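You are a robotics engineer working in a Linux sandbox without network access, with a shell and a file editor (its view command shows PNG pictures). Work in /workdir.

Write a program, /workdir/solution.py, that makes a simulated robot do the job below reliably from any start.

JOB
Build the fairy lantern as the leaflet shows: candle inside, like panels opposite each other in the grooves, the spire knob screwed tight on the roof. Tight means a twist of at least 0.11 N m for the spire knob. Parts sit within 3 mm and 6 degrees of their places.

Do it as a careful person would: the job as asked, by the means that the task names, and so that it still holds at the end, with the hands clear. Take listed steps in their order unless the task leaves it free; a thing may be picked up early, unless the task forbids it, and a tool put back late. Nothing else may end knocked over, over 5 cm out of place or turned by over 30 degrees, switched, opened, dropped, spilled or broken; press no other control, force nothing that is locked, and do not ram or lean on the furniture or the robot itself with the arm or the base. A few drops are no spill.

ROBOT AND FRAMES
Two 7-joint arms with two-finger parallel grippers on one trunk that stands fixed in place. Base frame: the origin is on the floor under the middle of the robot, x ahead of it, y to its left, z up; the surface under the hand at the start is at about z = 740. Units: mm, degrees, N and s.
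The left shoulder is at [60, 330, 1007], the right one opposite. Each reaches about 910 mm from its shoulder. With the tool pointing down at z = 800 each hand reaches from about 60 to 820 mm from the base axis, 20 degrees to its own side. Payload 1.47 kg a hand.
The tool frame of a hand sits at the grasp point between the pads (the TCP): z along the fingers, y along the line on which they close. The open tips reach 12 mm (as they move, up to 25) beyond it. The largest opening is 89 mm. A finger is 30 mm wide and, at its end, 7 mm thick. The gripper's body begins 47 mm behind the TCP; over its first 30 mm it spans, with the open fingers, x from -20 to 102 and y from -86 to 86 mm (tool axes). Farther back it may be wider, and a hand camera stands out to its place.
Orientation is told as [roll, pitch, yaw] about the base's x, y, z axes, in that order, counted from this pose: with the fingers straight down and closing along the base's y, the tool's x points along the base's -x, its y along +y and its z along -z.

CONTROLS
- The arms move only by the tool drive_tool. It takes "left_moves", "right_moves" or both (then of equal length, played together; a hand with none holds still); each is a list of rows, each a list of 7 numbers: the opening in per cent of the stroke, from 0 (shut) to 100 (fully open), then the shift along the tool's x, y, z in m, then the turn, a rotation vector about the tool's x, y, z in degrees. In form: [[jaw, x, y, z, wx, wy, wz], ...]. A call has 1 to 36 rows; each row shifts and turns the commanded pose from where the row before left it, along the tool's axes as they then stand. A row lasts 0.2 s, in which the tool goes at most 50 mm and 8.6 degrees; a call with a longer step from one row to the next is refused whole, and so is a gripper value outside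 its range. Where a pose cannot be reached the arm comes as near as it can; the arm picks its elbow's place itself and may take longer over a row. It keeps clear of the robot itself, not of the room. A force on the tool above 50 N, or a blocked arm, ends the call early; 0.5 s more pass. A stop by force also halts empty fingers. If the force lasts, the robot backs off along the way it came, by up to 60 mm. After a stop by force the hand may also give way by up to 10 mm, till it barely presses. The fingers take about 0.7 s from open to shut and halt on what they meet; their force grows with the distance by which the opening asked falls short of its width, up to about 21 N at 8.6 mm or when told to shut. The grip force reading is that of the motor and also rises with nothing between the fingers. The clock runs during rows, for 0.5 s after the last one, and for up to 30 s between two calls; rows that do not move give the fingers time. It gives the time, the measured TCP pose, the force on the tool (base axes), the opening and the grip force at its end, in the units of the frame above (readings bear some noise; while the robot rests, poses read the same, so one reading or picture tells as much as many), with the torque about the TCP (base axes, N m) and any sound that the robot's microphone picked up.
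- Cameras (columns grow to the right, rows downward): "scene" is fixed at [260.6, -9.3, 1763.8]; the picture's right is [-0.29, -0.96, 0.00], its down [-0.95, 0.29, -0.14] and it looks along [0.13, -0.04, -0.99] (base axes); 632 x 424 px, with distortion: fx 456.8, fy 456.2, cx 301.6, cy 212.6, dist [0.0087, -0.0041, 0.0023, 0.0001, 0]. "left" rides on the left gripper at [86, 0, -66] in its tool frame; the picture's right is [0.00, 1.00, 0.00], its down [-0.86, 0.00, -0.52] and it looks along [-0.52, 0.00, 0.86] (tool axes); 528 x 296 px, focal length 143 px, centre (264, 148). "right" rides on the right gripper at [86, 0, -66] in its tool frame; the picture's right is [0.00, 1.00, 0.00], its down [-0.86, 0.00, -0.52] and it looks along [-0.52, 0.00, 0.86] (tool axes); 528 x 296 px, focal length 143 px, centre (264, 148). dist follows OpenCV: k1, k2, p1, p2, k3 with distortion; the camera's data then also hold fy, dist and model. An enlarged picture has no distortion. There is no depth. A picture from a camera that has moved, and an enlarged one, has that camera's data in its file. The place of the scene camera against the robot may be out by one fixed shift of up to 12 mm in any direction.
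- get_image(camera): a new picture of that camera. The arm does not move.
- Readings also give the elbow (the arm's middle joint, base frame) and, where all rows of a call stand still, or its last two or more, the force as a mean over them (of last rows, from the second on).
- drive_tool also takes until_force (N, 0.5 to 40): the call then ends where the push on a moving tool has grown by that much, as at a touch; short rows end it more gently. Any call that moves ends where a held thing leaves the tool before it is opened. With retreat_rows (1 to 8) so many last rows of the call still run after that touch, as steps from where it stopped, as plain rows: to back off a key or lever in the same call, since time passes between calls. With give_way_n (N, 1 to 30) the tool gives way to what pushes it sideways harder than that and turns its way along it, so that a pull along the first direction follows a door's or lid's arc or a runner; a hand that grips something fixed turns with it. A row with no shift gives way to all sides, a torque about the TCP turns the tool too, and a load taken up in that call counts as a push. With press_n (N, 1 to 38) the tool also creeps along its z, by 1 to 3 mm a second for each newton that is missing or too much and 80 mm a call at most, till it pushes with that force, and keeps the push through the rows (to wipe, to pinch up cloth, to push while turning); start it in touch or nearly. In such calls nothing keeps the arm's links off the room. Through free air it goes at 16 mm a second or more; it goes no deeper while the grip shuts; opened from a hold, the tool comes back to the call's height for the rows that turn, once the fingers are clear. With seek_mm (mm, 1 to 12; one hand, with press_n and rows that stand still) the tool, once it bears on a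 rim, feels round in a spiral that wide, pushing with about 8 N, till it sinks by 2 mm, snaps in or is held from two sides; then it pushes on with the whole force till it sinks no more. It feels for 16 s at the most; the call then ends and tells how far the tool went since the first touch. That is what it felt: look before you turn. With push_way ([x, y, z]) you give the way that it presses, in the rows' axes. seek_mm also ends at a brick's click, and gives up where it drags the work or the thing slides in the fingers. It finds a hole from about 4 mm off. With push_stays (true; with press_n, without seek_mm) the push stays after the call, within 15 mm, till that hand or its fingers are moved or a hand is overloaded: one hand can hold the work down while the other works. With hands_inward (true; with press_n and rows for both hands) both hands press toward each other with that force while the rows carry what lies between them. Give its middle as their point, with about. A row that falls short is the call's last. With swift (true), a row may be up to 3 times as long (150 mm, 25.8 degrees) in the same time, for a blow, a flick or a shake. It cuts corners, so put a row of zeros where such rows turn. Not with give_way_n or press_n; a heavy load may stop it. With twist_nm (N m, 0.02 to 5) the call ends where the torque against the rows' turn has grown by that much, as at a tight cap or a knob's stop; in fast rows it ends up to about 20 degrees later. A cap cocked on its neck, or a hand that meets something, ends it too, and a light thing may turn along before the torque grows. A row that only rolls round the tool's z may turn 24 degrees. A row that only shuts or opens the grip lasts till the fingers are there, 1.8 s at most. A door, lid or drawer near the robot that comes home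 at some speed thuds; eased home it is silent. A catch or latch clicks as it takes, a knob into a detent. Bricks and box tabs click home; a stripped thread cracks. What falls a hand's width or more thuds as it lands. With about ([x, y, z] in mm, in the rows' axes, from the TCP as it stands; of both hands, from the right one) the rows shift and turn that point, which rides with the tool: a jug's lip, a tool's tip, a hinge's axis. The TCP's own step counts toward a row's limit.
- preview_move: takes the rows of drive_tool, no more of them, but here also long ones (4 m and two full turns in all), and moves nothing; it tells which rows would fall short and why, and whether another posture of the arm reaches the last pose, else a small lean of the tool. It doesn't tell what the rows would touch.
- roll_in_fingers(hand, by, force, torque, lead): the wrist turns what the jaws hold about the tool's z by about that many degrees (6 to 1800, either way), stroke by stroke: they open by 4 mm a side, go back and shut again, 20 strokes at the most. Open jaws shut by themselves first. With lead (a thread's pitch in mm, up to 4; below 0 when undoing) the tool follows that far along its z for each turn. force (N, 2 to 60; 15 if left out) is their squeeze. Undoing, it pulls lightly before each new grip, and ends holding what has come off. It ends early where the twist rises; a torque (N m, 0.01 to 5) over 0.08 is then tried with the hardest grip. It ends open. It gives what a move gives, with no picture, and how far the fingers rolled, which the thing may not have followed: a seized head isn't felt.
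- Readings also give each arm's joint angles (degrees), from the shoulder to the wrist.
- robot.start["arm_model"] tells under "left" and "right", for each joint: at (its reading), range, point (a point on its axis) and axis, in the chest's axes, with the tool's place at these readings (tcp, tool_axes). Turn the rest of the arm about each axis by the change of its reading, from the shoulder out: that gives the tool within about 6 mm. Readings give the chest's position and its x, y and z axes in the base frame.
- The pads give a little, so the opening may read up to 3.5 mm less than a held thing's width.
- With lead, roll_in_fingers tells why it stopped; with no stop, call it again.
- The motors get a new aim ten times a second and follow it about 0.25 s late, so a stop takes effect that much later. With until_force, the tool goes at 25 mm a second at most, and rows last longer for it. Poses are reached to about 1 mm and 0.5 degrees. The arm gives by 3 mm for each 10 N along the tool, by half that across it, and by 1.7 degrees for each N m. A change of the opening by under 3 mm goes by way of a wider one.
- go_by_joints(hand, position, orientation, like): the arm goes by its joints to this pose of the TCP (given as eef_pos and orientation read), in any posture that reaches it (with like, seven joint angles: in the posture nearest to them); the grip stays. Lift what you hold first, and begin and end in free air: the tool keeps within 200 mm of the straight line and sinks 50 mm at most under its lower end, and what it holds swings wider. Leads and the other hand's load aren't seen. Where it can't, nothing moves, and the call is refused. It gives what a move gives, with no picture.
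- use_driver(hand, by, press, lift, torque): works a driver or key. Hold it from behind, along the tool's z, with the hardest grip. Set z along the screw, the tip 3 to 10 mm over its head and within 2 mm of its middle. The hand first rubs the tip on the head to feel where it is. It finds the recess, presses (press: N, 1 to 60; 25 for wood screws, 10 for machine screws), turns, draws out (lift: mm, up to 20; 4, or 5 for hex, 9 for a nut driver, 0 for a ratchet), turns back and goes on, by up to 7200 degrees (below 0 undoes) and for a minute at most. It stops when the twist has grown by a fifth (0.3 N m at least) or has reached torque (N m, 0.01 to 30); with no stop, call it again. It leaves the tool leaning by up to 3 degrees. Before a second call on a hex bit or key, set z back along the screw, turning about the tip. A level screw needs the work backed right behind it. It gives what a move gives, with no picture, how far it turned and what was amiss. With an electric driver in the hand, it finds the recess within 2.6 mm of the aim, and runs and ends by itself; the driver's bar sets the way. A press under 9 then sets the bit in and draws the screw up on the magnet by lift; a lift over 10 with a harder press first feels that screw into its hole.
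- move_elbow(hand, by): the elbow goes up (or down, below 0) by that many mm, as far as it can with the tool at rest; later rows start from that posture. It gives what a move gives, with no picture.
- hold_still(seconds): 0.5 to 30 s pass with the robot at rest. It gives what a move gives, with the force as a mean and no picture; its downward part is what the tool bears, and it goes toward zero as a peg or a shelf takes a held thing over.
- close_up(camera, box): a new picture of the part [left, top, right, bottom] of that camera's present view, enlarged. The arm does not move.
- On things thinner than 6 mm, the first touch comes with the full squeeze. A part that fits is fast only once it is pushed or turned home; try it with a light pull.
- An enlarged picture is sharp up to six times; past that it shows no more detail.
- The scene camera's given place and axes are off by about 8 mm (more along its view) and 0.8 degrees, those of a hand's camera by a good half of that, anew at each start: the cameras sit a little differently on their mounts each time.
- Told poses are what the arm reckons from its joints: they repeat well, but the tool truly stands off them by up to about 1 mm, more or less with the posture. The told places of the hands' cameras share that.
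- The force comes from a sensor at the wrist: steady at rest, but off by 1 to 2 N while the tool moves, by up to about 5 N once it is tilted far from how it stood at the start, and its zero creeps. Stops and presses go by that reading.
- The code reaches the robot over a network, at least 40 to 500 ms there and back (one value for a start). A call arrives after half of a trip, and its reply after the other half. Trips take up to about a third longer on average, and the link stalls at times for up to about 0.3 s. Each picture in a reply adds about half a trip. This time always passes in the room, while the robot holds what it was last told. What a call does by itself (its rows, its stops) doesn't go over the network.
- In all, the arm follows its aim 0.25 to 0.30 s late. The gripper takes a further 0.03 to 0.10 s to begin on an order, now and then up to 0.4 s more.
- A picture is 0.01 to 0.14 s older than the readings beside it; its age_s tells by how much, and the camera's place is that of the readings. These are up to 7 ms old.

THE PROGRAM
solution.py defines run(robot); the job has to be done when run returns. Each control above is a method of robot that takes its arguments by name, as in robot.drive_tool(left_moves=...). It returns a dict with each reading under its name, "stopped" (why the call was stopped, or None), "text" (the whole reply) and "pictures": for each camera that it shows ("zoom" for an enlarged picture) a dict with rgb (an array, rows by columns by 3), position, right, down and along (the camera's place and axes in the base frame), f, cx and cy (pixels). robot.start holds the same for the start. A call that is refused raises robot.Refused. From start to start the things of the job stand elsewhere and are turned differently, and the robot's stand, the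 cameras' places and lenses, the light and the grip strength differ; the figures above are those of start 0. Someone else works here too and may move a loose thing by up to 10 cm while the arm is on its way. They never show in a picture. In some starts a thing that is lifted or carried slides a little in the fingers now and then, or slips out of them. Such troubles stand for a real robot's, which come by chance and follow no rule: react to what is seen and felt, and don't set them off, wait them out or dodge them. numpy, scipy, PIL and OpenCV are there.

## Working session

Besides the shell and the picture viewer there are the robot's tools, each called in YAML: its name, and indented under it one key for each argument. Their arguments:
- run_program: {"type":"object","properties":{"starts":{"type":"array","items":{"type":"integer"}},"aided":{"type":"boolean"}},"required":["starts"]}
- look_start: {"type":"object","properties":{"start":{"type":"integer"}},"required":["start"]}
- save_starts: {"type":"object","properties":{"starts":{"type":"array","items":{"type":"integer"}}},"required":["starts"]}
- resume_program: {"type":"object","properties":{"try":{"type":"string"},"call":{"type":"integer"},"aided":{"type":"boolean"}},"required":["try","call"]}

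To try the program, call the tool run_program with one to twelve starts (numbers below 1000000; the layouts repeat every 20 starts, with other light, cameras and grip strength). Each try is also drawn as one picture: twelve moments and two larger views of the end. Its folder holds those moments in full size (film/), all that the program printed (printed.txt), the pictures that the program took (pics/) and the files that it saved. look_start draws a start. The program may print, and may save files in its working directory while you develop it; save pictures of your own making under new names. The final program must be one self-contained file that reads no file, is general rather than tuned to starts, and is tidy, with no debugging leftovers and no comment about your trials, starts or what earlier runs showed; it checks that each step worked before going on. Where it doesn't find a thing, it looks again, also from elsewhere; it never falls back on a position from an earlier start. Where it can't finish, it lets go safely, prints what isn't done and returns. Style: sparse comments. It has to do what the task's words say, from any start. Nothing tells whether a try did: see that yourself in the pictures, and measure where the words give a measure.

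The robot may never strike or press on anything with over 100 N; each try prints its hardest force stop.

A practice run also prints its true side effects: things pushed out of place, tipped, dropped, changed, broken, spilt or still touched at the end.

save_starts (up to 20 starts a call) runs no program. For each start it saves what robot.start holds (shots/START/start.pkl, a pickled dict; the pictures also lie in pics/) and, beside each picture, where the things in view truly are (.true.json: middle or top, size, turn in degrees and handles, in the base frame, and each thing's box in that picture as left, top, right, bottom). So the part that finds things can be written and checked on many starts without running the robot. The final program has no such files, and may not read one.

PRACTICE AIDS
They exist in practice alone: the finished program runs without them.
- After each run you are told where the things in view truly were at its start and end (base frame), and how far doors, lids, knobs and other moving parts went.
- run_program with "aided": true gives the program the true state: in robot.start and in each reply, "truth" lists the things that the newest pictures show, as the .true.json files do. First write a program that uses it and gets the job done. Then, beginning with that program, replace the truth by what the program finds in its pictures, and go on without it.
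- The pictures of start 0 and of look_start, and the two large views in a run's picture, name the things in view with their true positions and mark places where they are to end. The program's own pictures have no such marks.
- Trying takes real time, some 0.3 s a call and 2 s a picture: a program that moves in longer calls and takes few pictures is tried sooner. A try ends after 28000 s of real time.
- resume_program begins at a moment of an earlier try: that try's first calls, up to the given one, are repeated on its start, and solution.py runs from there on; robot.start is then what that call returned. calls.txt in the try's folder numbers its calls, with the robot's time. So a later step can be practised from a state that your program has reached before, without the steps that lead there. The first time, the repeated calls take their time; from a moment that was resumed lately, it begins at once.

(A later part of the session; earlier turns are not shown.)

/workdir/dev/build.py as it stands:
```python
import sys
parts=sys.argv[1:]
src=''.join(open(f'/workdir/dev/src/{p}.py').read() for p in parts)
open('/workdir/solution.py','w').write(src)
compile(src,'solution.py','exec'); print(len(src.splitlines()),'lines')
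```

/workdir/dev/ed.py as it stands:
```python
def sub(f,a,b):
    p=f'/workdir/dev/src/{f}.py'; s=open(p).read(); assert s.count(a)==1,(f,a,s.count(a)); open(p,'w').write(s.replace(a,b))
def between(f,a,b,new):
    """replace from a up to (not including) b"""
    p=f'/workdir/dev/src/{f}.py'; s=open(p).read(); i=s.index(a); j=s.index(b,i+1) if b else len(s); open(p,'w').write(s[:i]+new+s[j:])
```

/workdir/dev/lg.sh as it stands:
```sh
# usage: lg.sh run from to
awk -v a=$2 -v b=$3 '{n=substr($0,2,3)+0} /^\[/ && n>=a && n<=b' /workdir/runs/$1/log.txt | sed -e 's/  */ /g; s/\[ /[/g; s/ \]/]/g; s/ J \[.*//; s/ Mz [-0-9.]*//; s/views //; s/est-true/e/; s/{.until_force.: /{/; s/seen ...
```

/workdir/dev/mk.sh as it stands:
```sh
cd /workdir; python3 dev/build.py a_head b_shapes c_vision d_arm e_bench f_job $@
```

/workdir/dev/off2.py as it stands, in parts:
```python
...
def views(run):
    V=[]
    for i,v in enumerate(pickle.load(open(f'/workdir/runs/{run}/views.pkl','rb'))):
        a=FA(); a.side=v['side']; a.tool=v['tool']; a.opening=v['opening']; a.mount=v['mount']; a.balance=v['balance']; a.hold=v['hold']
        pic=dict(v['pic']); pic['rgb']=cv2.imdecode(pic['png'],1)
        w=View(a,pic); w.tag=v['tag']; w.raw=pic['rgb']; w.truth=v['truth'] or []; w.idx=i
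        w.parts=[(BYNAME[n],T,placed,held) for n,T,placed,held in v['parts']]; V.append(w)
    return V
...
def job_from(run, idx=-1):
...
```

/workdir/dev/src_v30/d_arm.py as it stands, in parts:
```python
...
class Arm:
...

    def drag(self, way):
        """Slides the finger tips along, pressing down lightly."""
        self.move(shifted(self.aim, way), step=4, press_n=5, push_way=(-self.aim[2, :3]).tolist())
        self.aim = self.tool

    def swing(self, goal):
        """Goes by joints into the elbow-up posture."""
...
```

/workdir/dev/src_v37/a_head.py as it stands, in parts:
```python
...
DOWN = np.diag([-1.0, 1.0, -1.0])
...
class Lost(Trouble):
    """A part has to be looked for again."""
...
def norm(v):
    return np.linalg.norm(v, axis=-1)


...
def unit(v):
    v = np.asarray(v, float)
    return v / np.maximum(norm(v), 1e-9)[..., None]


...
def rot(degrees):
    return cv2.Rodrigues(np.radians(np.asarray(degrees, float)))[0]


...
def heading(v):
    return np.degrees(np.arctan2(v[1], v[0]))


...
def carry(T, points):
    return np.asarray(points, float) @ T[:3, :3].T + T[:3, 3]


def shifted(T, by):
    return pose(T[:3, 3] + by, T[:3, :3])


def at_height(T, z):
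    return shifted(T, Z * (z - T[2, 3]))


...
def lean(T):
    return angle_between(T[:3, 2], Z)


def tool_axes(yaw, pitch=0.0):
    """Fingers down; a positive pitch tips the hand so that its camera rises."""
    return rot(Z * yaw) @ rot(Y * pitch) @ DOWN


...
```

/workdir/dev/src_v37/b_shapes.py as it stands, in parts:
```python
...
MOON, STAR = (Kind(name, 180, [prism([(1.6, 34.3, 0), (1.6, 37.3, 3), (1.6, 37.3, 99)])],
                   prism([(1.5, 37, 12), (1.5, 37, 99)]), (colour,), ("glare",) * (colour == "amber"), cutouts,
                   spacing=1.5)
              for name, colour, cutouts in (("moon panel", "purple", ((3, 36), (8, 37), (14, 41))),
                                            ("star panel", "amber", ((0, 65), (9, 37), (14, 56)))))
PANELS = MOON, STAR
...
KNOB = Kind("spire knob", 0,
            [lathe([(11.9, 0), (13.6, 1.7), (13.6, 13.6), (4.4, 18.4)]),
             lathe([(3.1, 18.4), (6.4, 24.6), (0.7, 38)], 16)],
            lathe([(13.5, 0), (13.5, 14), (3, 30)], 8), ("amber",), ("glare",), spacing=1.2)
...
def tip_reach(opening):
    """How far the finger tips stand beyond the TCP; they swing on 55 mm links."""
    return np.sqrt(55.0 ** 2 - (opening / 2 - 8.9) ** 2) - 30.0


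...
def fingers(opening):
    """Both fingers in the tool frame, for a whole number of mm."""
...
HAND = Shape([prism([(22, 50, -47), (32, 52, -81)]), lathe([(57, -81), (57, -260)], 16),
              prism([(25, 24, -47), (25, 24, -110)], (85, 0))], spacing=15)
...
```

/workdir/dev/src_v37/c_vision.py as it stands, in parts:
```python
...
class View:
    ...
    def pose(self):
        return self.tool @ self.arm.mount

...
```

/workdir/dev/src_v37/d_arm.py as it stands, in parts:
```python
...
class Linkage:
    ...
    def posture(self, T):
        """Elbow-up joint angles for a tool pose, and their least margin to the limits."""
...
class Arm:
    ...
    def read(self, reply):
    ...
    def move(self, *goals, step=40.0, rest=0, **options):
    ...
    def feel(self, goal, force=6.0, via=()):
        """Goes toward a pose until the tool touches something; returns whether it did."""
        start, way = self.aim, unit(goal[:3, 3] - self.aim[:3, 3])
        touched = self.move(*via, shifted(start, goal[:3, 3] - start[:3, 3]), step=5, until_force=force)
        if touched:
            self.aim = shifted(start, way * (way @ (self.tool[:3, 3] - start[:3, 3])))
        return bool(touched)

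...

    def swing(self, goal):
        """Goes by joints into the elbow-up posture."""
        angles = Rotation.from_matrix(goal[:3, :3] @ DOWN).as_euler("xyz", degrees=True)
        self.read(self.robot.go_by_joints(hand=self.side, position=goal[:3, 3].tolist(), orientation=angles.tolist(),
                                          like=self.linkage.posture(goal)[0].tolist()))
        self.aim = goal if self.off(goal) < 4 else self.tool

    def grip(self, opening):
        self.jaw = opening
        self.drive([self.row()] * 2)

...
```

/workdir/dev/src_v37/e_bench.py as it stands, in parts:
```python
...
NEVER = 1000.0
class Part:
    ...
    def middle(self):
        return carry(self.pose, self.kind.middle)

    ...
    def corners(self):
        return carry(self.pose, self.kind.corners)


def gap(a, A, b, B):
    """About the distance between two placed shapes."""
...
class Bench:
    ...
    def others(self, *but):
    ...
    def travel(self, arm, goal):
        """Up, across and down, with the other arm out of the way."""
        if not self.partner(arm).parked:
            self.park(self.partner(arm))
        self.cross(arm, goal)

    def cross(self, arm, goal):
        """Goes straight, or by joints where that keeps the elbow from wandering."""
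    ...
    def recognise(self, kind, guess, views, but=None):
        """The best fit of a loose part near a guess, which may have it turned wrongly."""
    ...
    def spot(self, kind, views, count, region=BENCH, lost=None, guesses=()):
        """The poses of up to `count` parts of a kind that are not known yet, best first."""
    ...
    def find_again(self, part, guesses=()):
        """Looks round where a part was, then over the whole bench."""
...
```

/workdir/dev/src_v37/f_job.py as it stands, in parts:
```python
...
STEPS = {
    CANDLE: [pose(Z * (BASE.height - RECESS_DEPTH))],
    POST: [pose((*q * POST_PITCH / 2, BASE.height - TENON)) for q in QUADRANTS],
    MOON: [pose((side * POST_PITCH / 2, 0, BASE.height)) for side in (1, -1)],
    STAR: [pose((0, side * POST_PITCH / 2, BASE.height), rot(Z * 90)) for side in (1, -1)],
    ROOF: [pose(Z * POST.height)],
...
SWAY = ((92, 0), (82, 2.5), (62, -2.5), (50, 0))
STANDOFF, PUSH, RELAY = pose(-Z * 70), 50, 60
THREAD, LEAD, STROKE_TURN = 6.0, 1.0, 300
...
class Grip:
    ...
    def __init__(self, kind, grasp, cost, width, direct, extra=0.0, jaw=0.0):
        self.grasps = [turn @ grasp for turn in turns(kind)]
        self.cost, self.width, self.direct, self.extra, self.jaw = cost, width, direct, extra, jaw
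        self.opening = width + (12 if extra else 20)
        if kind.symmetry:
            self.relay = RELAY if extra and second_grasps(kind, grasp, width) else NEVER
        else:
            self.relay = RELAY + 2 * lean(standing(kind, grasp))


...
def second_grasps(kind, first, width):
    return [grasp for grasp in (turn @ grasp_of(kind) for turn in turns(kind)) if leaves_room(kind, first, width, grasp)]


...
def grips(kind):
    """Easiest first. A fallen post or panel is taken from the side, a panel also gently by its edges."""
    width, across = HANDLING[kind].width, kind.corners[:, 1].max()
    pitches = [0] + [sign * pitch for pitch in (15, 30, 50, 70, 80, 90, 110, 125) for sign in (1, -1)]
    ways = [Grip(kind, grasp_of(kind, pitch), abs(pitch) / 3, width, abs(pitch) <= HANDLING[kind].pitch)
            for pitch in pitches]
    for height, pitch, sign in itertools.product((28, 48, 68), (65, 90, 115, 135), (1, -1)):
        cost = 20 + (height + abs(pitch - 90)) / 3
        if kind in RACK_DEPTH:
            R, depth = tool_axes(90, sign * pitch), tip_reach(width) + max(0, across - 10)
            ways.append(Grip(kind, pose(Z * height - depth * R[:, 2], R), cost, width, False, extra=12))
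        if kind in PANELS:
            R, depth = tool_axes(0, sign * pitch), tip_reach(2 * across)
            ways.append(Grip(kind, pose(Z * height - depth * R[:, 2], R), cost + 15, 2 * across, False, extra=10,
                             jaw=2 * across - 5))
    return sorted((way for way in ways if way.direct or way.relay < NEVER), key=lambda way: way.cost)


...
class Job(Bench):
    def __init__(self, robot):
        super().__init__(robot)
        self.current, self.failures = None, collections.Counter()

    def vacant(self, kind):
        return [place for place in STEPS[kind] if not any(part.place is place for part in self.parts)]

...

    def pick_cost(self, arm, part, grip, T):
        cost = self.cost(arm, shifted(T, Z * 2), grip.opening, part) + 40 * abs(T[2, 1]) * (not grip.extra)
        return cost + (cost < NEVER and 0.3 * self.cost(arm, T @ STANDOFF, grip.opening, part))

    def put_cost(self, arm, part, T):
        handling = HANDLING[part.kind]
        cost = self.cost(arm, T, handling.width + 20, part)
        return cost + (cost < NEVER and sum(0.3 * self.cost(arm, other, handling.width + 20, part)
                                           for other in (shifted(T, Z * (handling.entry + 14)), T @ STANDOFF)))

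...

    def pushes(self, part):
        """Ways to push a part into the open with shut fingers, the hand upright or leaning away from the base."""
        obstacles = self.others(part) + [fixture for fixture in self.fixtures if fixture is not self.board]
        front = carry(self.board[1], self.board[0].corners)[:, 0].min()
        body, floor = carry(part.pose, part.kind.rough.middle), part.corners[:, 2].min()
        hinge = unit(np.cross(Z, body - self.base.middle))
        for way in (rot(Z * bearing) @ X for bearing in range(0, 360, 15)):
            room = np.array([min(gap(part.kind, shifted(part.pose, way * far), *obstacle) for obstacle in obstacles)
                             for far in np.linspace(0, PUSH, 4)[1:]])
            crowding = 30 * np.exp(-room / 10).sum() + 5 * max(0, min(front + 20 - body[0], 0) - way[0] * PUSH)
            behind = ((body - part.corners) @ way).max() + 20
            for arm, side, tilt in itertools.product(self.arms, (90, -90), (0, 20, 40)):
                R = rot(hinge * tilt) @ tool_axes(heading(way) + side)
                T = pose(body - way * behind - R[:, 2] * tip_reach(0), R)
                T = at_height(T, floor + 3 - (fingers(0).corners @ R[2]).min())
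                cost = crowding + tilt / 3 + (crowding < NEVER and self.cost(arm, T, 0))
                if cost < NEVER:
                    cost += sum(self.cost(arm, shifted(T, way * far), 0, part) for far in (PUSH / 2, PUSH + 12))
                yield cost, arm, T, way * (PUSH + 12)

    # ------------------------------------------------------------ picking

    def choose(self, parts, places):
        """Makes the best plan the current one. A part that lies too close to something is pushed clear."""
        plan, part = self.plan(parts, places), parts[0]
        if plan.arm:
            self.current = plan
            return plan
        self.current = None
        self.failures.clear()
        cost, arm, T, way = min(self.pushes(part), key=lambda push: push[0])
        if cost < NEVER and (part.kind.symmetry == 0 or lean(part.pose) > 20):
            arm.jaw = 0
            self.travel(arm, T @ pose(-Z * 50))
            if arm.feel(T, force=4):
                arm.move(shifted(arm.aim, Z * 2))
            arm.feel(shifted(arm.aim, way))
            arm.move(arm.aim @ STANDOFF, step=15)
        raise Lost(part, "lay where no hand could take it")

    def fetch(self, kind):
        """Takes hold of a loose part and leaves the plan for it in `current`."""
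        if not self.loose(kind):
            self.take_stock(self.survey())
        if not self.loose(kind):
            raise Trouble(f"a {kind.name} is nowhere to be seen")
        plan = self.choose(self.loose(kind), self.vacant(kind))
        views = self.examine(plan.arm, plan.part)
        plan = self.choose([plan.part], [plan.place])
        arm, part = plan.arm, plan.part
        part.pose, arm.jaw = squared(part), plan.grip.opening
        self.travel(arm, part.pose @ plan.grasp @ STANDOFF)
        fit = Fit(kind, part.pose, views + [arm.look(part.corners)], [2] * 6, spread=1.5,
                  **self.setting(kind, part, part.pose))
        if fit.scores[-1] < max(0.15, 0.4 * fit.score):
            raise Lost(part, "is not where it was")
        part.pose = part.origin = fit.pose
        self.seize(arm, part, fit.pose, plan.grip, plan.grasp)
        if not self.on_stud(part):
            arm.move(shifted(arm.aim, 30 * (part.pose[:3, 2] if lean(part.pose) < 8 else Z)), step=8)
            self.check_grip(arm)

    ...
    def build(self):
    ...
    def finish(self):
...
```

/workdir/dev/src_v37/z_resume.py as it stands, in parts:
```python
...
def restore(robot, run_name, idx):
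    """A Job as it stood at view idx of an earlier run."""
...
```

```bash
cd /workdir; cat > /tmp/e.py <<'E'
exec(open('/workdir/dev/ed.py').read())
between('f_job','    def pushes(self, part):','    # ------------------------------------------------------------ picking','''    def crowding(self, part, way):
        """What speaks against sliding a part by that much: little room, the table's edge, or that it was tried."""
        obstacles = self.others(part) + [fixture for fixture in self.fixtures if fixture is not self.board]
        drop = Z * min(0, self.board_z - part.corners[:, 2].min())
        *room, final = (min(gap(part.kind, shifted(part.pose, by), *obstacle) for obstacle in obstacles)
                        for by in (0.3 * way, 0.6 * way, way + drop))
        (x, y, _), edges = part.middle + way, carry(self.board[1], self.board[0].corners)[:, 0]
        outside = max(0, min(edges.min() + 20, part.middle[0]) - x, x - edges.max() + 30)
        tried = sum(np.exp(-norm(spot[:2] - (x, y)) / 30) for spot in self.tried_spots)
        return 15 * np.exp(-np.array(room) / 4).sum() + 100 * np.exp(-final / 25) + 2 * outside + 100 * tried

    def slides(self, part):
        """Ways to slide a part with shut fingers: a panel from above, any other from behind."""
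        ways = [rot(Z * bearing) @ X * far for bearing in range(0, 360, 15) for far in (60, 110)]
        ranked = sorted(((self.crowding(part, way) + norm(way) / 5, way) for way in ways), key=lambda entry: entry[0])
        body = carry(part.pose, part.kind.rough.middle)
        hinge = unit(np.cross(Z, body - self.base.middle))
        for (crowding, way), arm, side, tilt in itertools.product(ranked[:16], self.arms, (90, -90), (0, 20, 35)):
            if part.kind in PANELS:
                tips = body + Z * 10
            else:
                behind = ((body - part.corners) @ unit(way)).max() + 18
                tips = np.r_[(body - unit(way) * behind)[:2], part.corners[:, 2].min() + 3]
            R = rot(hinge * tilt) @ tool_axes(heading(way) + side)
            T = at_height(pose(tips - R[:, 2] * tip_reach(0), R), tips[2] - (fingers(0).corners @ R[2]).min())
            cost = crowding + tilt / 3 + self.cost(arm, T, 0)
            if cost < NEVER:
                cost += self.approach_cost(arm, T, 0, part)
                cost += sum(self.cost(arm, shifted(T, way * share), 0, part) for share in (0.5, 1)) / 2
            yield cost, arm, T, way

''')
between('f_job','    def pick_cost(self','    def put_cost','''    def approach_cost(self, arm, T, opening, part):
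        """What it costs to come to a pose over all that stands about, and then along the fingers."""
        top = max(other.corners[:, 2].max() for other in self.parts)
        margin = arm.linkage.posture(at_height(T @ STANDOFF, top + 50))[1]
        return 0.3 * (self.cost(arm, T @ STANDOFF, opening, part) + NEVER * (margin < 0))

    def pick_cost(self, arm, part, grip, T):
        cost = self.cost(arm, shifted(T, Z * 2), grip.opening, part) + 40 * abs(T[2, 1]) * (not grip.extra)
        return cost + (cost < NEVER and self.approach_cost(arm, T, grip.opening, part))

''')
between('f_job','    def choose(self','    def fetch','''    def slide_clear(self, part):
        cost, arm, T, way = min(self.slides(part), key=lambda slide: slide[0])
        if cost < NEVER:
            self.tried_spots += [part.middle, part.middle + way]
            arm.jaw = 0
            self.travel(arm, T @ STANDOFF)
            arm.move(T @ pose(-Z * 25))
            touched = arm.feel(T, force=4)
            if part.kind not in PANELS:
                arm.move(shifted(arm.aim, Z * 2 * touched))
                arm.feel(shifted(arm.aim, way))
            elif touched or arm.feel(shifted(T, -Z * 16), force=4):
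                arm.drag(way)
            arm.move(arm.aim @ STANDOFF, step=15)

    def choose(self, parts, places):
        """Makes the best plan the current one. A part that no hand can take is slid into the open."""
        plan, part = self.plan(parts, places), parts[0]
        self.current = plan if plan.arm else None
        if plan.arm:
            return plan
        self.failures.clear()
        if part.kind.symmetry == 0 or lean(part.pose) > 20:
            self.slide_clear(part)
        raise Lost(part, "lay where no hand could take it")

''')
sub('f_job','STANDOFF, PUSH, RELAY = pose(-Z * 70), 50, 60','STANDOFF, RELAY = pose(-Z * 70), 60')
sub('f_job','''        self.current, self.failures = None, collections.Counter()
''','''        self.current, self.failures, self.tried_spots = None, collections.Counter(), []
''')
sub('d_arm','''    def swing(self''','''    def drag(self, way):
        """Slides the finger tips along, pressing down lightly."""
        self.move(shifted(self.aim, way), step=4, press_n=5, push_way=(-self.aim[2, :3]).tolist())
        self.aim = self.tool

    def swing(self''')
sub('f_job','''            self.relay = RELAY if extra and second_grasps(kind, grasp, width) else NEVER
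''','''            self.relay = RELAY * (1 if second_grasps(kind, grasp, width) else 3) if extra else NEVER
''')
sub('f_job','''itertools.product((28, 48, 68), (65, 90, 115, 135), (1, -1)):
        cost = 20 + (height + abs(pitch - 90)) / 3''','''itertools.product((12, 28, 48, 68, 88), (65, 90, 115, 135), (1, -1)):
        cost = 20 + (28 + abs(height - 28) + abs(pitch - 90)) / 3''')
E
python3 /tmp/e.py; cat > dev/src/z_cont.py <<'E'

def _run(robot):
    name, idx, *lost = open('/workdir/dev/cont.txt').read().split()
    J = restore(robot, name, int(idx)); J.explore = lambda: None
    for n in lost: J.find_again(min((p for p in J.parts if p.kind.name.startswith(n) and p.place is None), key=lambda p: p.middle[2]))
    try: J.build(); print('The lantern is built.')
    except (Trouble, robot.Refused) as t: print('Stopped', t)
    J.finish()
E
cat > /tmp/t1.py <<'E'
exec(open('/workdir/dev/off2.py').read())
print({k.name:len(grips(k)) for k in STEPS})
def show(run,idx,kind,mid,R):
    J,V=job_from(run,idx)
    for a in J.arms: a.parked=True
    p=min((p for p in J.parts if p.kind is kind and p.place is None),key=lambda p:norm(p.middle-mid))
    f=J.recognise(kind,pose(np.array(mid)-R@kind.middle,R),V[idx-2:idx+1],p); p.pose=f.pose; print(run,p.middle,lean(p.pose),'roll',np.degrees(np.arcsin(p.pose[2,1])),f.score)
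    t=time.time(); pl=J.plan([p],J.vacant(kind)); t1=time.time()
    print(' plan',round(pl.cost),pl.arm and (pl.arm.side,pl.grasp[:3,3],pl.grip.width),round(t1-t))
    for c,arm,T,way in sorted(J.slides(p),key=lambda p:p[0])[:3]: print('  ',round(c),arm.side,T[:3,3],round(lean(T@pose(R=DOWN))),way,round(J.crowding(p,way)))
    print(round(time.time()-t1))
show('038_start701',68,MOON,(727,194,764),rot(X*90)@rot(Z*70))
show('038_start705',70,MOON,(592,24,765),rot(Y*90)@rot(Z*10))
W=views('038_start708'); i=[w.idx for w in W if w.tag=='find_again']; print(i[:12])
show('038_start708',i[8],KNOB,(549,-3,761),rot(Z*45)@rot(Y*117))
E
python3 /tmp/t1.py
```

```text
{'candle': 17, 'post': 45, 'moon panel': 85, 'star panel': 85, 'roof': 5, 'spire knob': 17}
038_start701 [730.2 195.8 736.7] 87.51721870746633 roll -23.388706615109946 0.5127521961686256
 plan 1000 None 0
   348 left [730.2 201.8 771.3] 0 [-15.5  58.    0. ] 155
   406 left [730.2 201.8 771.3] 0 [ -0. -60.   0.] 151
   690 left [730.2 201.8 771.3] 0 [-15.5 -58.    0. ] 122
5
038_start705 [592.3  23.5 764.3] 90.25945958566201 roll -18.44500644495743 0.8536424271856053
 plan 1000 None 1
   155 left [605.4  35.1 803.9] 35 [60.  0.  0.] 113
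   160 left [602.5  30.3 802.9] 20 [60.  0.  0.] 113
   161 left [602.5  30.3 802.7] 20 [58.  15.5  0. ] 120
4
[31, 32, 33, 70, 71, 72, 102, 103, 104]
038_start708 [549.2  -2.9 761. ] 116.61790884322726 roll -19.01398435846285 0.7846555008144275
 plan 409 ('left', array([-15.6,   0. ,   8.7]), 27) 2
   305 right [560.5  25.5 782.8] 20 [  -0. -110.    0.] 7
   309 right [545.5  20.  782.4] 20 [ 30. -52.   0.] 47
   312 right [545.6 -31.9 782.6] 20 [30. 52.  0.] 49
5
```

```bash
cd /workdir; echo "038_start705 70 moon" > dev/cont.txt; sh dev/mk.sh z_debug z_resume z_cont; sed -n '250,254p' runs/038_start705/calls.txt
```

```text
1741 lines
250 471.7 s go_by_joints
251 472.9 s drive_tool
252 473.0 s close_up
253 503.1 s drive_tool
254 506.0 s drive_tool
```

resume_program:
  try: "038_start705"
  call: 252
  aided: true

```text
start 705: the program ran to its end; ended at 1304 s after 250 calls; force stops 0; side effects: none; picture: runs/039_start705/film.png
truly, at the start (base frame, mm): electric candle middle [676.0, -198.0, 777.0], turned 93.0 degrees; grooved post middle [430.0, 95.0, 813.0], turned -90.0 degrees; grooved post middle [500.0, 95.0, 813.0], turned -90.0 degrees; grooved post middle [570.0, 95.0, 813.0], turned -90.0 degrees; grooved post middle [640.0, 95.0, 813.0], turned -90.0 degrees; moon panel middle [427.0, 197.0, 803.0], turned -90.0 degrees; star panel middle [497.0, 197.0, 803.0], turned -90.0 degrees; moon panel middle [637.0, 197.0, 803.0], turned -90.0 degrees; star panel middle [567.0, 197.0, 803.0], turned -90.0 degrees; lantern roof middle [407.0, -359.0, 785.0], turned 86.0 degrees; spire knob middle [414.0, -117.0, 770.0], turned 80.0 degrees; lantern base middle [545.0, -65.0, 761.0], turned -90.0 degrees; lantern project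 board middle [535.0, -65.0, 754.0], turned -90.0 degrees; purple t-shirt middle [725.0, 444.0, 775.0], its own corners (two of the hem, then the upper outer ends) [[768.0, 444.0, 745.0], [725.0, 460.0, 745.0], [676.0, 524.0, 745.0], [736.0, 338.0, 747.0]], the middle of its top edge [674.0, 420.0, 745.0], 20% lying open; shirt basket middle [720.0, 440.0, 765.0], turned -90.0 degrees
truly, at the end (base frame, mm): electric candle middle [566.0, -6.0, 791.0], turned -56.0 degrees; grooved post middle [522.0, 37.0, 821.0], turned -88.0 degrees; grooved post middle [525.0, -49.0, 821.0], turned 2.0 degrees; grooved post middle [615.0, 31.0, 824.0], turned -89.0 degrees; grooved post middle [610.0, -46.0, 821.0], turned 91.0 degrees; moon panel middle [614.0, 84.0, 764.0], turned 92.0 degrees; star panel middle [508.0, 256.0, 803.0], turned -88.0 degrees; moon panel middle [524.0, -7.0, 820.0], turned -88.0 degrees; star panel middle [588.0, 259.0, 803.0], turned -88.0 degrees; lantern roof middle [436.0, -303.0, 785.0], turned 88.0 degrees; spire knob middle [437.0, -61.0, 770.0], turned 82.0 degrees; green t-shirt middle [716.0, -574.0, 775.0], its own corners (two of the hem, then the upper outer ends) [[672.0, -574.0, 745.0], [715.0, -590.0, 745.0], [764.0, -654.0, 745.0], [705.0, -468.0, 747.0]], the middle of its top edge [766.0, -549.0, 745.0], 20% lying open; shirt basket middle [720.0, -570.0, 765.0], turned -90.0 degrees
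Trying again: a moon panel lay where no hand could take it.
Trying again: a moon panel lay where no hand could take it.
Trying again: a moon panel lay where no hand could take it.
Trying again: a moon panel lay where no hand could take it.
Trying again: a moon panel lay where no hand could take it.
Trying again: a moon panel lay where no hand could take it.
Trying again: a moon panel lay where no hand could take it.
Trying again: a moon panel lay where no hand could take it.
Trying again: a moon panel lay where no hand could take it.
Trying again: a moon panel lay where no hand could take it.
Trying again: a moon panel lay where no hand could take it.
Trying again: a moon panel lay where no hand could take it.
Trying again: a moon panel was in the fingers' way.
Trying again: a moon panel was in the fingers' way.
Trying again: a moon panel was in the fingers' way.
Trying again: a moon panel was in the fingers' way.
Stopped a moon panel cannot be built in
t 1304 calls 250 cpu 353
```

```bash
cd /workdir; sh dev/lg.sh 039_start705 0 110 170 | grep -v " fit "
```

```text
[7 484] find_again [592.5 23.5 764.5] lean 90.1 yaw -93.4 | e [0.5 0.5 0.5] tilt 90 yaw 87.0 cpu 22.1
[11 518] drive 5 {4} left tcp [605.8 34.8 803.9] yaw 90 tip [-29.7 18.2] w 0.0 F [1.1 0.6 0.8]
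[12 520] drive 4 {4} left tcp [605.8 34.8 789.4] yaw 90 tip [-29.8 18.2] w 0.0 F [1.4 0.7 3.2]
[13 521] TROUBLE in fetch : a moon lay where no hand could take it
[20 534] find_again [592.5 23.4 764.4] lean 90.5 yaw -94.5 | e [0.5 0.4 0.4] tilt 90 yaw 87.0 cpu 23.0
[24 570] drive 5 {4} left tcp [605.6 35 803.9] yaw 75 tip [-30.1 18.1] w 0.0 F [1.1 0.5 1]
[25 571] drive 4 {4} STOPPED left tcp [606.2 35 790.3] yaw 75 tip [-30.1 18.1] w 0.0 F [0.6 0.9 2.4]
[26 575] drive 15 {'press_n': 5} left tcp [549.1 50.9 786.1] yaw 75 tip [-29.9 18.1] w 0.0 F [1.9 0.9 2.7]
[27 576] TROUBLE in fetch : a moon lay where no hand could take it
[34 590] find_again [591.5 23.6 764] lean 90.6 yaw -94.8 | e [0.5 0.6 0] tilt 90 yaw 87.0 cpu 23.9
[38 628] drive 5 {4} left tcp [605 35.2 802.5] yaw 105 tip [-30.1 17.9] w 0.0 F [1 0.5 1]
[39 629] drive 4 {4} left tcp [604.8 35.5 788.1] yaw 105 tip [-30.1 17.9] w 0.0 F [0.3 0.6 3.5]
[40 630] TROUBLE in fetch : a moon lay where no hand could take it
[47 644] find_again [591.5 23.5 764.3] lean 90.5 yaw -94.2 | e [0.5 0.5 0.3] tilt 90 yaw 87.0 cpu 22.2
[51 679] drive 5 {4} left tcp [604.3 35.3 803.5] yaw 75 tip [-30 17.8] w 0.0 F [1.1 0.6 1.1]
[52 681] drive 4 {4} STOPPED left tcp [604.6 35.1 790.4] yaw 75 tip [-30 17.8] w 0.0 F [0.9 0.9 2.2]
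[53 687] drive 28 {'press_n': 5} left tcp [500 64.5 779.9] yaw 75 tip [-30.2 17.5] w 0.0 F [4.1 -0.5 4.6]
[53 687] MISSED [498.3 63.7 790.4] yaw 75 left tcp [500 64.5 779.9] yaw 75 tip [-30.2 17.5] w 0.0 F [4.1 -0.5 4.6]
[54 689] TROUBLE in fetch : a moon lay where no hand could take it
[61 702] find_again [590.4 23.8 764.2] lean 90.7 yaw -94.9 | e [0.4 -0.2 0.2] tilt 90 yaw 88.0 cpu 22.8
[65 738] drive 5 {4} left tcp [603.2 35.6 803.8] yaw 75 tip [-30.4 17.4] w 0.0 F [1.1 0.6 1.3]
[66 739] drive 4 {4} STOPPED left tcp [603.3 35.3 790.3] yaw 75 tip [-30.3 17.4] w 0.0 F [0.5 0.9 2.6]
[67 743] drive 15 {'press_n': 5} left tcp [544.7 51.8 786] yaw 75 tip [-30.3 17.3] w 0.0 F [2 0.7 2.7]
[68 744] TROUBLE in fetch : a moon lay where no hand could take it
[75 758] find_again [589.3 23.9 763.9] lean 90.5 yaw -94.1 | e [0.3 -0.1 -0.1] tilt 90 yaw 88.0 cpu 13.6
[79 783] drive 6 {4} left tcp [598.7 30.7 801.5] yaw 105 tip [-17.6 9.8] w 0.0 F [0.4 0.3 0.3]
[80 785] drive 4 {4} STOPPED left tcp [599.5 30.9 789.1] yaw 105 tip [-17.6 9.8] w 0.0 F [0.7 0.5 1.6]
[81 791] drive 28 {'press_n': 5} left tcp [705.2 60.3 777] yaw 105 tip [-17.5 9.8] w 0.0 F [0.8 0.7 1.8]
[81 791] MISSED [705.7 59.4 789.1] yaw 105 left tcp [705.2 60.3 777] yaw 105 tip [-17.5 9.8] w 0.0 F [0.8 0.7 1.8]
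[82 792] TROUBLE in fetch : a moon lay where no hand could take it
[83 794] MISSED [512.1 4.9 1009.2] yaw 15 left tcp [714.3 81.6 862] yaw 105 tip [-17.4 9.9] w 88.8 F [0.3 0.5 0.2]
[84 795] MISSED [714.3 81.6 983.8] yaw 105 left tcp [712.5 81.2 870.8] yaw 105 tip [-17.4 9.9] w 88.8 F [0.6 0.4 0.5]
[92 806] find_again [590.5 24 764.4] lean 90.6 yaw -94.0 | e [-0.5 0 0.4] tilt 90 yaw 88.0 cpu 13.0
[96 831] drive 5 {4} left tcp [603.3 35.5 802.6] yaw 60 tip [-30.5 17.6] w 0.0 F [0.8 0.8 0.8]
[97 832] drive 4 {4} STOPPED left tcp [604 36 790.7] yaw 60 tip [-30.5 17.6] w 0.0 F [0.4 0.7 2.4]
[98 836] drive 16 {'press_n': 5} left tcp [654.6 5.8 785] yaw 60 tip [-30.4 17.5] w 0.0 F [0.9 0.5 1]
[99 838] TROUBLE in fetch : a moon lay where no hand could take it
[106 851] find_again [591.9 23.7 763.9] lean 90.6 yaw -94.0 | e [-0.1 -0.3 -0.1] tilt 90 yaw 88.0 cpu 13.3
[110 877] drive 5 {4} left tcp [605.1 35.3 803] yaw 75 tip [-30.1 17.9] w 0.0 F [0.7 0.8 1]
```

```bash
cd /workdir; sh dev/lg.sh 039_start705 110 250 150 | grep -v " fit " | grep -v "TROUBLE in fetch" | grep -v "drive [456] "
```

```text
[112 884] drive 28 {'press_n': 5} left tcp [499.8 64.6 780] yaw 75 tip [-30.2 17.5] w 0.0 F [3.8 0.3 4.3]
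[112 884] MISSED [498.7 63.9 790.6] yaw 75 left tcp [499.8 64.6 780] yaw 75 tip [-30.2 17.5] w 0.0 F [3.8 0.3 4.3]
[120 900] find_again [591 24.5 763.7] lean 90.8 yaw -93.6 | e [0 0.5 0.7] tilt 90 yaw 89.0 cpu 13.5
[126 930] drive 28 {'press_n': 5} left tcp [656.3 -63.9 779.1] yaw -150 tip [-17.1 10] w 0.0 F [-1.7 4.8 5.5]
[126 930] MISSED [656.2 -63.7 790.3] yaw -150 left tcp [656.3 -63.9 779.1] yaw -150 tip [-17.1 10] w 0.0 F [-1.7 4.8 5.5]
[128 933] MISSED [668.3 -43.4 984.1] yaw -150 left tcp [667.9 -43.3 880.5] yaw -150 tip [-17.2 9.9] w 88.3 F [-0.1 0.3 -0.1]
[136 948] find_again [593.7 23.6 764.1] lean 90.6 yaw -93.4 | e [-0.3 -0.4 0.1] tilt 90 yaw 89.0 cpu 14.7
[142 981] drive 28 {'press_n': 5} left tcp [628.1 120.2 782.9] yaw 164 tip [-18.4 10.8] w 0.0 F [-3.4 -17.1 7.8]
[142 981] MISSED [632.6 136.8 790.8] yaw 165 left tcp [628.1 120.2 782.9] yaw 164 tip [-18.4 10.8] w 0.0 F [-3.4 -17.1 7.8]
[143 982] MISSED [641 142.2 848.1] yaw 164 left tcp [643.4 157.3 842.9] yaw 165 tip [-17 10.4] w 0.0 F [0.2 0.2 0.1]
[152 996] find_again [605.7 68.2 764.3] lean 90.5 yaw -91.6 | e [-0.3 0.2 1.3] tilt 90 yaw 90.0 cpu 16.6
[158 1033] drive 28 {'press_n': 5} left tcp [693.7 -0.4 779.1] yaw 45 tip [-17.4 9.1] w 0.0 F [-2.7 4 5.5]
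[158 1033] MISSED [693.2 -2.2 790.2] yaw 45 left tcp [693.7 -0.4 779.1] yaw 45 tip [-17.4 9.1] w 0.0 F [-2.7 4 5.5]
[160 1035] MISSED [583.6 -8.2 1009.2] yaw 75 left tcp [703.3 20.2 866.3] yaw 45 tip [-18 8.4] w 88.3 F [0.1 0.2 0.8]
[161 1036] MISSED [703.3 20.2 984.3] yaw 45 left tcp [700.9 21.8 883.2] yaw 45 tip [-18 8.4] w 88.3 F [-0.2 0.3 0.3]
[169 1050] find_again [607.6 66.5 763.9] lean 90.9 yaw -92.2 | e [0.6 -0.5 -0.1] tilt 90 yaw 91.0 cpu 17.1
[174 1083] drive 28 {'press_n': 5} left tcp [682.4 124.9 775.5] yaw 134 tip [-1.3 0.9] w 0.0 F [-12.8 -17.3 4.5]
[174 1083] MISSED [691.3 144.3 824.4] yaw 135 left tcp [682.4 124.9 775.5] yaw 134 tip [-1.3 0.9] w 0.0 F [-12.8 -17.3 4.5]
[175 1085] MISSED [683.5 126.4 845.5] yaw 134 left tcp [690.7 143.9 842.7] yaw 135 tip [-0.1 -0.1] w 0.0 F [-0.2 -0.2 -0.5]
[182 1097] find_again [613.9 84.5 764.3] lean 90.5 yaw -90.1 | e [-0.1 -0.5 0.3] tilt 90 yaw 92.0 cpu 20.4
[182 1097] plan moon cost 166.2 left at [613.9 84.5 764.3] pitch 90 w 75 relay -> [42.5 0 20] 
[187 1126] plan moon cost 160.2 left at [613.8 84.4 763.3] pitch 90 w 75 relay -> [42.5 0 20] 
[191 1134] drive 14 {4} STOPPED left tcp [612.4 96.7 802.5] yaw -179 tip [-17.5 -0.6] w 88.8 F [-0.6 1.7 0.7]
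[192 1136] TROUBLE in seize : a moon was in the fingers' way
[201 1150] find_again [613.9 84.2 764] lean 90.6 yaw -90.4 | e [-0.1 -0.8 -0] tilt 90 yaw 92.0 cpu 22.1
[201 1150] plan moon cost 170.1 left at [613.9 84.2 764] pitch 90 w 75 relay -> [42.5 0 20] 
[206 1181] plan moon cost 164.2 left at [613.9 84.3 763.9] pitch 90 w 75 relay -> [42.5 0 20] 
[210 1188] drive 15 {4} STOPPED left tcp [613.3 96.2 801.2] yaw -178 tip [-17.4 -0.6] w 88.8 F [-0.5 1.2 0.6]
[211 1190] TROUBLE in seize : a moon was in the fingers' way
[220 1204] find_again [613.7 84.4 763.9] lean 90.7 yaw -90.6 | e [-0.3 0.4 -0.1] tilt 90 yaw 92.0 cpu 22.1
[220 1204] plan moon cost 181.0 left at [613.7 84.4 763.9] pitch 90 w 75 relay -> [42.5 0 20] 
[225 1235] plan moon cost 176.2 left at [613.9 84.3 764] pitch 90 w 75 relay -> [42.5 0 20] 
[229 1243] drive 15 {4} STOPPED left tcp [631.3 93.2 787.2] yaw -178 tip [-17.4 -0.6] w 88.8 F [-1.5 1.6 0.4]
[230 1245] TROUBLE in seize : a moon was in the fingers' way
[239 1259] find_again [614 84.3 764.1] lean 90.7 yaw -90.9 | e [0 0.3 0.1] tilt 90 yaw 92.0 cpu 21.8
[239 1259] plan moon cost 216.7 left at [614 84.3 764.1] pitch 90 w 75 relay -> [42.5 0 20] 
[244 1290] plan moon cost 213.6 left at [613.9 84.4 763.6] pitch 90 w 75 relay -> [42.5 0 20] 
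[248 1298] drive 15 {4} STOPPED left tcp [632.4 91 784.7] yaw -178 tip [-17.3 -0.5] w 89.1 F [0 1.3 1]
[249 1300] TROUBLE in seize : a moon was in the fingers' way
```

```bash
cd /workdir; cat > /tmp/e.py <<'E'
exec(open('/workdir/dev/ed.py').read())
between('f_job','    def slides(self, part):','    # ------------------------------------------------------------ picking','''    def pushes(self, part):
        """Ways to push a part with shut fingers, the hand upright or leaning away from the base."""
        ways = [rot(Z * bearing) @ X * far for bearing in range(0, 360, 15) for far in (50, 100)]
        ranked = sorted(((self.crowding(part, way) + norm(way) / 5, way) for way in ways), key=lambda entry: entry[0])
        body, floor = carry(part.pose, part.kind.rough.middle), part.corners[:, 2].min()
        hinge = unit(np.cross(Z, body - self.base.middle))
        for (crowding, way), arm, side, tilt in itertools.product(ranked[:24], self.arms, (90, -90), (0, 20, 35)):
            run_up = unit(way) * (((body - part.corners) @ unit(way)).max() + 18)
            R = rot(hinge * tilt) @ tool_axes(heading(way) + side)
            T = pose(body - run_up - R[:, 2] * tip_reach(0), R)
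            T = at_height(T, floor + 3 - (fingers(0).corners @ R[2]).min())
            cost = crowding + tilt / 3 + self.cost(arm, T, 0)
            if cost < NEVER:
                cost += self.approach_cost(arm, T, 0, part)
                cost += sum(self.cost(arm, shifted(T, way * share), 0, part) for share in (0.5, 1)) / 2
            yield cost, arm, T, way

''')
between('f_job','    def slide_clear(self','    def choose','''    def push_clear(self, part):
        cost, arm, T, way = min(self.pushes(part), key=lambda push: push[0])
        if cost < NEVER:
            self.tried_spots += [part.middle, part.middle + way]
            arm.jaw = 0
            self.travel(arm, T @ STANDOFF)
            arm.move(T @ pose(-Z * 25))
            if arm.feel(T, force=4) or part.kind in PANELS and arm.feel(shifted(T, -Z * 6), force=4):
                arm.move(shifted(arm.aim, Z))
            arm.feel(shifted(arm.aim, way + unit(way) * 10), force=4)
            arm.move(arm.aim @ STANDOFF, step=15)

''')
sub('f_job','self.slide_clear(part)','self.push_clear(part)')
sub('f_job','is slid into the open','is pushed into the open')
sub('f_job','against sliding a part','against pushing a part')
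between('d_arm','    def drag(self, way):','    def swing','')
E
python3 /tmp/e.py; sed -i 's/J.slides/J.pushes/' /tmp/t1.py; python3 /tmp/t1.py; sh dev/mk.sh z_debug z_resume z_cont
```

```text
{'candle': 17, 'post': 45, 'moon panel': 85, 'star panel': 85, 'roof': 5, 'spire knob': 17}
038_start701 [730.2 195.8 736.7] 87.51721870746633 roll -23.388706615109946 0.5127521961686256
 plan 1000 None 0
   1081 left [782.3 253.9 745.7] 0 [-70.7 -70.7   0. ] 61
   1081 left [782.3 253.9 745.7] 0 [-70.7 -70.7   0. ] 61
   1081 right [782.3 253.9 745.7] 0 [-70.7 -70.7   0. ] 61
0
038_start705 [592.3  23.5 764.3] 90.25945958566201 roll -18.44500644495743 0.8536424271856053
 plan 1000 None 1
   198 left [668.2  12.7 782.3] 20 [-48.3  12.9   0. ] 114
   209 left [665.8  30.3 782.4] 20 [-50.   0.   0.] 139
   218 left [665.8  30.3 782.4] 20 [-50.   0.   0.] 139
3
[31, 32, 33, 70, 71, 72, 102, 103, 104]
038_start708 [549.2  -2.9 761. ] 116.61790884322726 roll -19.01398435846285 0.7846555008144275
 plan 409 ('left', array([-15.6,   0. ,   8.7]), 27) 1
   247 right [537.8 -28.7 782.9] 20 [35.4 35.4  0. ] 57
   293 right [545.5  20.  782.4] 20 [ 25.  -43.3   0. ] 41
   294 right [545.6 -31.9 782.6] 20 [25.  43.3  0. ] 42
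4
1730 lines
```

```bash
cd /workdir; cat > /tmp/t4.py <<'E'
exec(open('/workdir/dev/off2.py').read())
run,idx,kind,mid,R='038_start705',70,MOON,(592,24,765),rot(Y*90)@rot(Z*10)
J,V=job_from(run,idx)
for a in J.arms: a.parked=True
p=min((p for p in J.parts if p.kind is kind and p.place is None),key=lambda p:norm(p.middle-mid))
f=J.recognise(kind,pose(np.array(mid)-R@kind.middle,R),V[idx-2:idx+1],p); p.pose=f.pose
best={}
for c,arm,T,way in J.pushes(p):
    k=tuple(way.round()); 
    if k not in best or c<best[k][0]: best[k]=(c,arm,T,way)
for c,arm,T,way in sorted(best.values(),key=lambda e:e[0]):
    hand=(fingers(0),HAND); g=[(round(min(gap(h,T,s,S) for h in hand)),getattr(s,'name','fix')) for s,S in J.others()+J.fixtures]
    print('  ',round(c),arm.side,T[:3,3],round(lean(T@pose(R=DOWN))),way[:2],round(J.crowding(p,way)),sorted(g)[:3])
E
python3 /tmp/t4.py | head -14
```

```text
   198 left [668.2  12.7 782.3] 20 [-48.3  12.9] 114 [(3, 'fix'), (6, 'moon panel'), (22, 'fix')]
   209 left [665.8  30.3 782.4] 20 [-50.   0.] 139 [(3, 'fix'), (7, 'moon panel'), (27, 'fix')]
   264 left [670.6  48.5 782.1] 20 [-48.3 -12.9] 195 [(3, 'fix'), (8, 'moon panel'), (13, 'fix')]
   268 left [668.2  12.7 782.3] 20 [-96.6  25.9] 169 [(3, 'fix'), (6, 'moon panel'), (22, 'fix')]
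   280 left [665.8  -6.3 781.8] 20 [-43.3  25. ] 166 [(3, 'fix'), (5, 'moon panel'), (25, 'base')]
   315 left [670.6  48.5 782.1] 20 [-96.6 -25.9] 206 [(3, 'fix'), (8, 'moon panel'), (13, 'fix')]
   621 left [669.5  72.1 781.9] 35 [-43.3 -25. ] 192 [(0, 'fix'), (4, 'fix'), (12, 'moon panel')]
   709 left [665.8  30.3 782.4] 20 [-100.    0.] 140 [(3, 'fix'), (7, 'moon panel'), (27, 'fix')]
   740 left [527.4  30.3 782.4] 20 [100.   0.] 135 [(2, 'moon panel'), (2, 'post'), (3, 'fix')]
   772 left [521.8  43.6 778.1] 0 [ 48.3 -12.9] 168 [(2, 'post'), (3, 'fix'), (5, 'moon panel')]
   1121 left [520.    2.2 778.1] 0 [48.3 12.9] 111 [(-22, 'post'), (-11, 'moon panel'), (-6, 'base')]
   1123 left [523.1  23.2 778.1] 0 [50.  0.] 113 [(-13, 'post'), (-5, 'moon panel'), (3, 'fix')]
   1155 left [521.8  43.6 778.1] 0 [ 96.6 -25.9] 135 [(-18, 'moon panel'), (-18, 'post'), (3, 'fix')]
   1175 left [526.8 -18.1 778.1] 0 [43.3 25. ] 165 [(-22, 'post'), (-17, 'moon panel'), (-15, 'post')]
```

```bash
cd /workdir; cat > /tmp/e.py <<'E'
exec(open('/workdir/dev/ed.py').read())
sub('f_job','''        hinge = unit(np.cross(Z, body - self.base.middle))
''','')
sub('f_job','''            run_up = unit(way) * (((body - part.corners) @ unit(way)).max() + 18)
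            R = rot(hinge * tilt) @ tool_axes(heading(way) + side)
            T = pose(body - run_up - R[:, 2] * tip_reach(0), R)
''','''            start = body - unit(way) * (((body - part.corners) @ unit(way)).max() + 18)
            R = rot(unit(np.cross(Z, start + way / 2 - self.base.middle)) * tilt) @ tool_axes(heading(way) + side)
            T = pose(start - R[:, 2] * tip_reach(0), R)
''')
E
python3 /tmp/e.py; python3 /tmp/t4.py | head -8
```

```text
   580 left [672.1  47.3 781.6] 20 [-48.3 -12.9] 195 [(3, 'fix'), (8, 'moon panel'), (14, 'fix')]
   583 left [669.3  11.9 782.4] 20 [-96.6  25.9] 169 [(3, 'fix'), (7, 'moon panel'), (25, 'fix')]
   617 left [671.4  47.9 781.9] 20 [-96.6 -25.9] 206 [(3, 'fix'), (8, 'moon panel'), (14, 'fix')]
   741 left [527.3  36.4 783.3] 35 [100.   0.] 135 [(3, 'fix'), (4, 'moon panel'), (6, 'post')]
   766 left [662.3  60.2 778.1] 0 [-43.3 -25. ] 192 [(0, 'fix'), (3, 'fix'), (7, 'moon panel')]
   772 left [521.8  43.6 778.1] 0 [ 48.3 -12.9] 168 [(2, 'post'), (3, 'fix'), (5, 'moon panel')]
   813 left [667.5  28.9 782.1] 20 [-50.   0.] 139 [(3, 'fix'), (8, 'moon panel'), (29, 'fix')]
   1010 left [666.6  29.8 782.4] 20 [-100.    0.] 140 [(3, 'fix'), (8, 'moon panel'), (28, 'fix')]
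```

```bash
cd /workdir; cat > /tmp/e.py <<'E'
exec(open('/workdir/dev/ed.py').read())
between('f_job','    def pushes(self, part):','    # ------------------------------------------------------------ picking','''    def pushes(self, part):
        """Ways to push a part with shut fingers, the hand upright or leaning."""
        ways = [rot(Z * bearing) @ X * far for bearing in range(0, 360, 15) for far in (50, 100)]
        ranked = sorted(((self.crowding(part, way) + norm(way) / 5, way) for way in ways), key=lambda entry: entry[0])
        body, floor = carry(part.pose, part.kind.rough.middle), part.corners[:, 2].min()
        tilts = [np.zeros(3)] + [axis * tilt for axis in (X, -X, Y, -Y) for tilt in (20, 35)]
        for (crowding, way), arm, side, tilt in itertools.product(ranked[:24], self.arms, (90, -90), tilts):
            start = body - unit(way) * (((body - part.corners) @ unit(way)).max() + 18)
            R = tool_axes(heading(way) + side) @ rot(tilt)
            T = at_height(pose(start - R[:, 2] * tip_reach(0), R), floor + 3 - (fingers(0).corners @ R[2]).min())
            cost = crowding + norm(tilt) / 3 + self.cost(arm, T, 0)
            if cost < NEVER:
                cost += self.approach_cost(arm, T, 0, part)
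                cost += max(self.cost(arm, shifted(T, way * share), 0, part) for share in (0.5, 1))
            yield cost, arm, T, way

''')
E
python3 /tmp/e.py; time python3 /tmp/t4.py | head -8; python3 /tmp/t1.py | tail -5; sh dev/mk.sh z_debug z_resume z_cont
```

```text
   203 left [666.1  13.6 781.7] 20 [-48.3  12.9] 114 [(3, 'fix'), (6, 'moon panel'), (19, 'fix')]
   229 left [661.6  31.5 781.7] 20 [-50.   0.] 139 [(3, 'fix'), (4, 'moon panel'), (17, 'fix')]
   273 left [664.1  49.4 781.7] 20 [-48.3 -12.9] 195 [(3, 'fix'), (8, 'moon panel'), (13, 'fix')]
   275 left [666.1  13.6 781.7] 20 [-96.6  25.9] 169 [(3, 'fix'), (6, 'moon panel'), (19, 'fix')]
   282 left [665.7  -6.2 781.7] 20 [-43.3  25. ] 166 [(3, 'fix'), (5, 'moon panel'), (25, 'base')]
   918 left [669.5  64.3 779.3] 20 [-43.3 -25. ] 192 [(0, 'fix'), (3, 'fix'), (8, 'moon panel')]
   1121 left [520.    2.2 778.1] 0 [48.3 12.9] 111 [(-22, 'post'), (-11, 'moon panel'), (-6, 'base')]
   1123 left [523.1  23.2 778.1] 0 [50.  0.] 113 [(-13, 'post'), (-5, 'moon panel'), (3, 'fix')]
 plan 409 ('left', array([-15.6,   0. ,   8.7]), 27) 1
   196 right [565.4 -50.3 778.7] 35 [-12.9  48.3   0. ] 75
   214 right [519.8 -26.4 782.7] 35 [48.3 12.9  0. ] 78
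   229 right [528.9 -33.  782.7] 35 [43.3 25.   0. ] 69
9
1729 lines
real	0m8.297s
user	0m8.437s
sys	0m0.068s
```

```bash
cd /workdir; echo "038_start708 104 spire" > dev/cont.txt; sed -n '392,394p' runs/038_start708/calls.txt
```

```text
392 842.4 s drive_tool
393 842.5 s close_up
394 866.5 s drive_tool
```

resume_program:
  try: "038_start708"
  call: 393
  aided: true

```text
start 708: the program ran to its end; ended at 1404 s after 198 calls; force stops 0; side effects: none; picture: runs/040_start708/film.png
truly, at the start (base frame, mm): electric candle middle [558.0, 73.0, 777.0], turned 99.0 degrees; grooved post middle [330.0, 195.0, 813.0], turned -90.0 degrees; grooved post middle [400.0, 195.0, 813.0], turned -90.0 degrees; grooved post middle [470.0, 195.0, 813.0], turned -90.0 degrees; grooved post middle [540.0, 195.0, 813.0], turned -90.0 degrees; moon panel middle [327.0, 297.0, 803.0], turned -90.0 degrees; star panel middle [397.0, 297.0, 803.0], turned -90.0 degrees; moon panel middle [537.0, 297.0, 803.0], turned -90.0 degrees; star panel middle [467.0, 297.0, 803.0], turned -90.0 degrees; lantern roof middle [348.0, -236.0, 785.0], turned 152.0 degrees; spire knob middle [576.0, -51.0, 770.0], turned 96.0 degrees; lantern base middle [445.0, 35.0, 761.0], turned -90.0 degrees; lantern project board middle [435.0, 35.0, 754.0], turned -90.0 degrees; lantern leaflet middle [714.0, -61.0, 873.0], turned -88.0 degrees
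truly, at the end (base frame, mm): electric candle middle [446.0, 35.0, 791.0], turned -111.0 degrees; grooved post middle [402.0, -7.0, 821.0], turned -1.0 degrees; grooved post middle [488.0, -8.0, 821.0], turned 89.0 degrees; grooved post middle [489.0, 78.0, 821.0], turned -90.0 degrees; grooved post middle [403.0, 79.0, 821.0], turned 179.0 degrees; moon panel middle [488.0, 34.0, 820.0], turned 88.0 degrees; star panel middle [444.0, -8.0, 820.0], turned -2.0 degrees; moon panel middle [402.0, 36.0, 820.0], turned -91.0 degrees; star panel middle [446.0, 78.0, 820.0], turned -2.0 degrees; lantern roof middle [445.0, 35.0, 905.0], turned 88.0 degrees; spire knob middle [445.0, 35.0, 950.0], turned 41.0 degrees; green t-shirt middle [616.0, -474.0, 775.0], its own corners (two of the hem, then the upper outer ends) [[572.0, -474.0, 745.0], [615.0, -490.0, 745.0], [664.0, -554.0, 745.0], [605.0, -368.0, 747.0]], the middle of its top edge [666.0, -449.0, 745.0], 20% lying open; shirt basket middle [620.0, -470.0, 765.0], turned -90.0 degrees; purple t-shirt middle [625.0, 544.0, 775.0], its own corners (two of the hem, then the upper outer ends) [[668.0, 544.0, 745.0], [625.0, 560.0, 745.0], [576.0, 624.0, 745.0], [635.0, 438.0, 747.0]], the middle of its top edge [574.0, 520.0, 745.0], 20% lying open; shirt basket middle [620.0, 540.0, 765.0], turned -90.0 degrees
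Trying again: a spire knob lay where no hand could take it.
Trying again: a spire knob lay where no hand could take it.
Trying again: a spire knob lay where no hand could take it.
The lantern is built.
t 1404 calls 198 cpu 112
```

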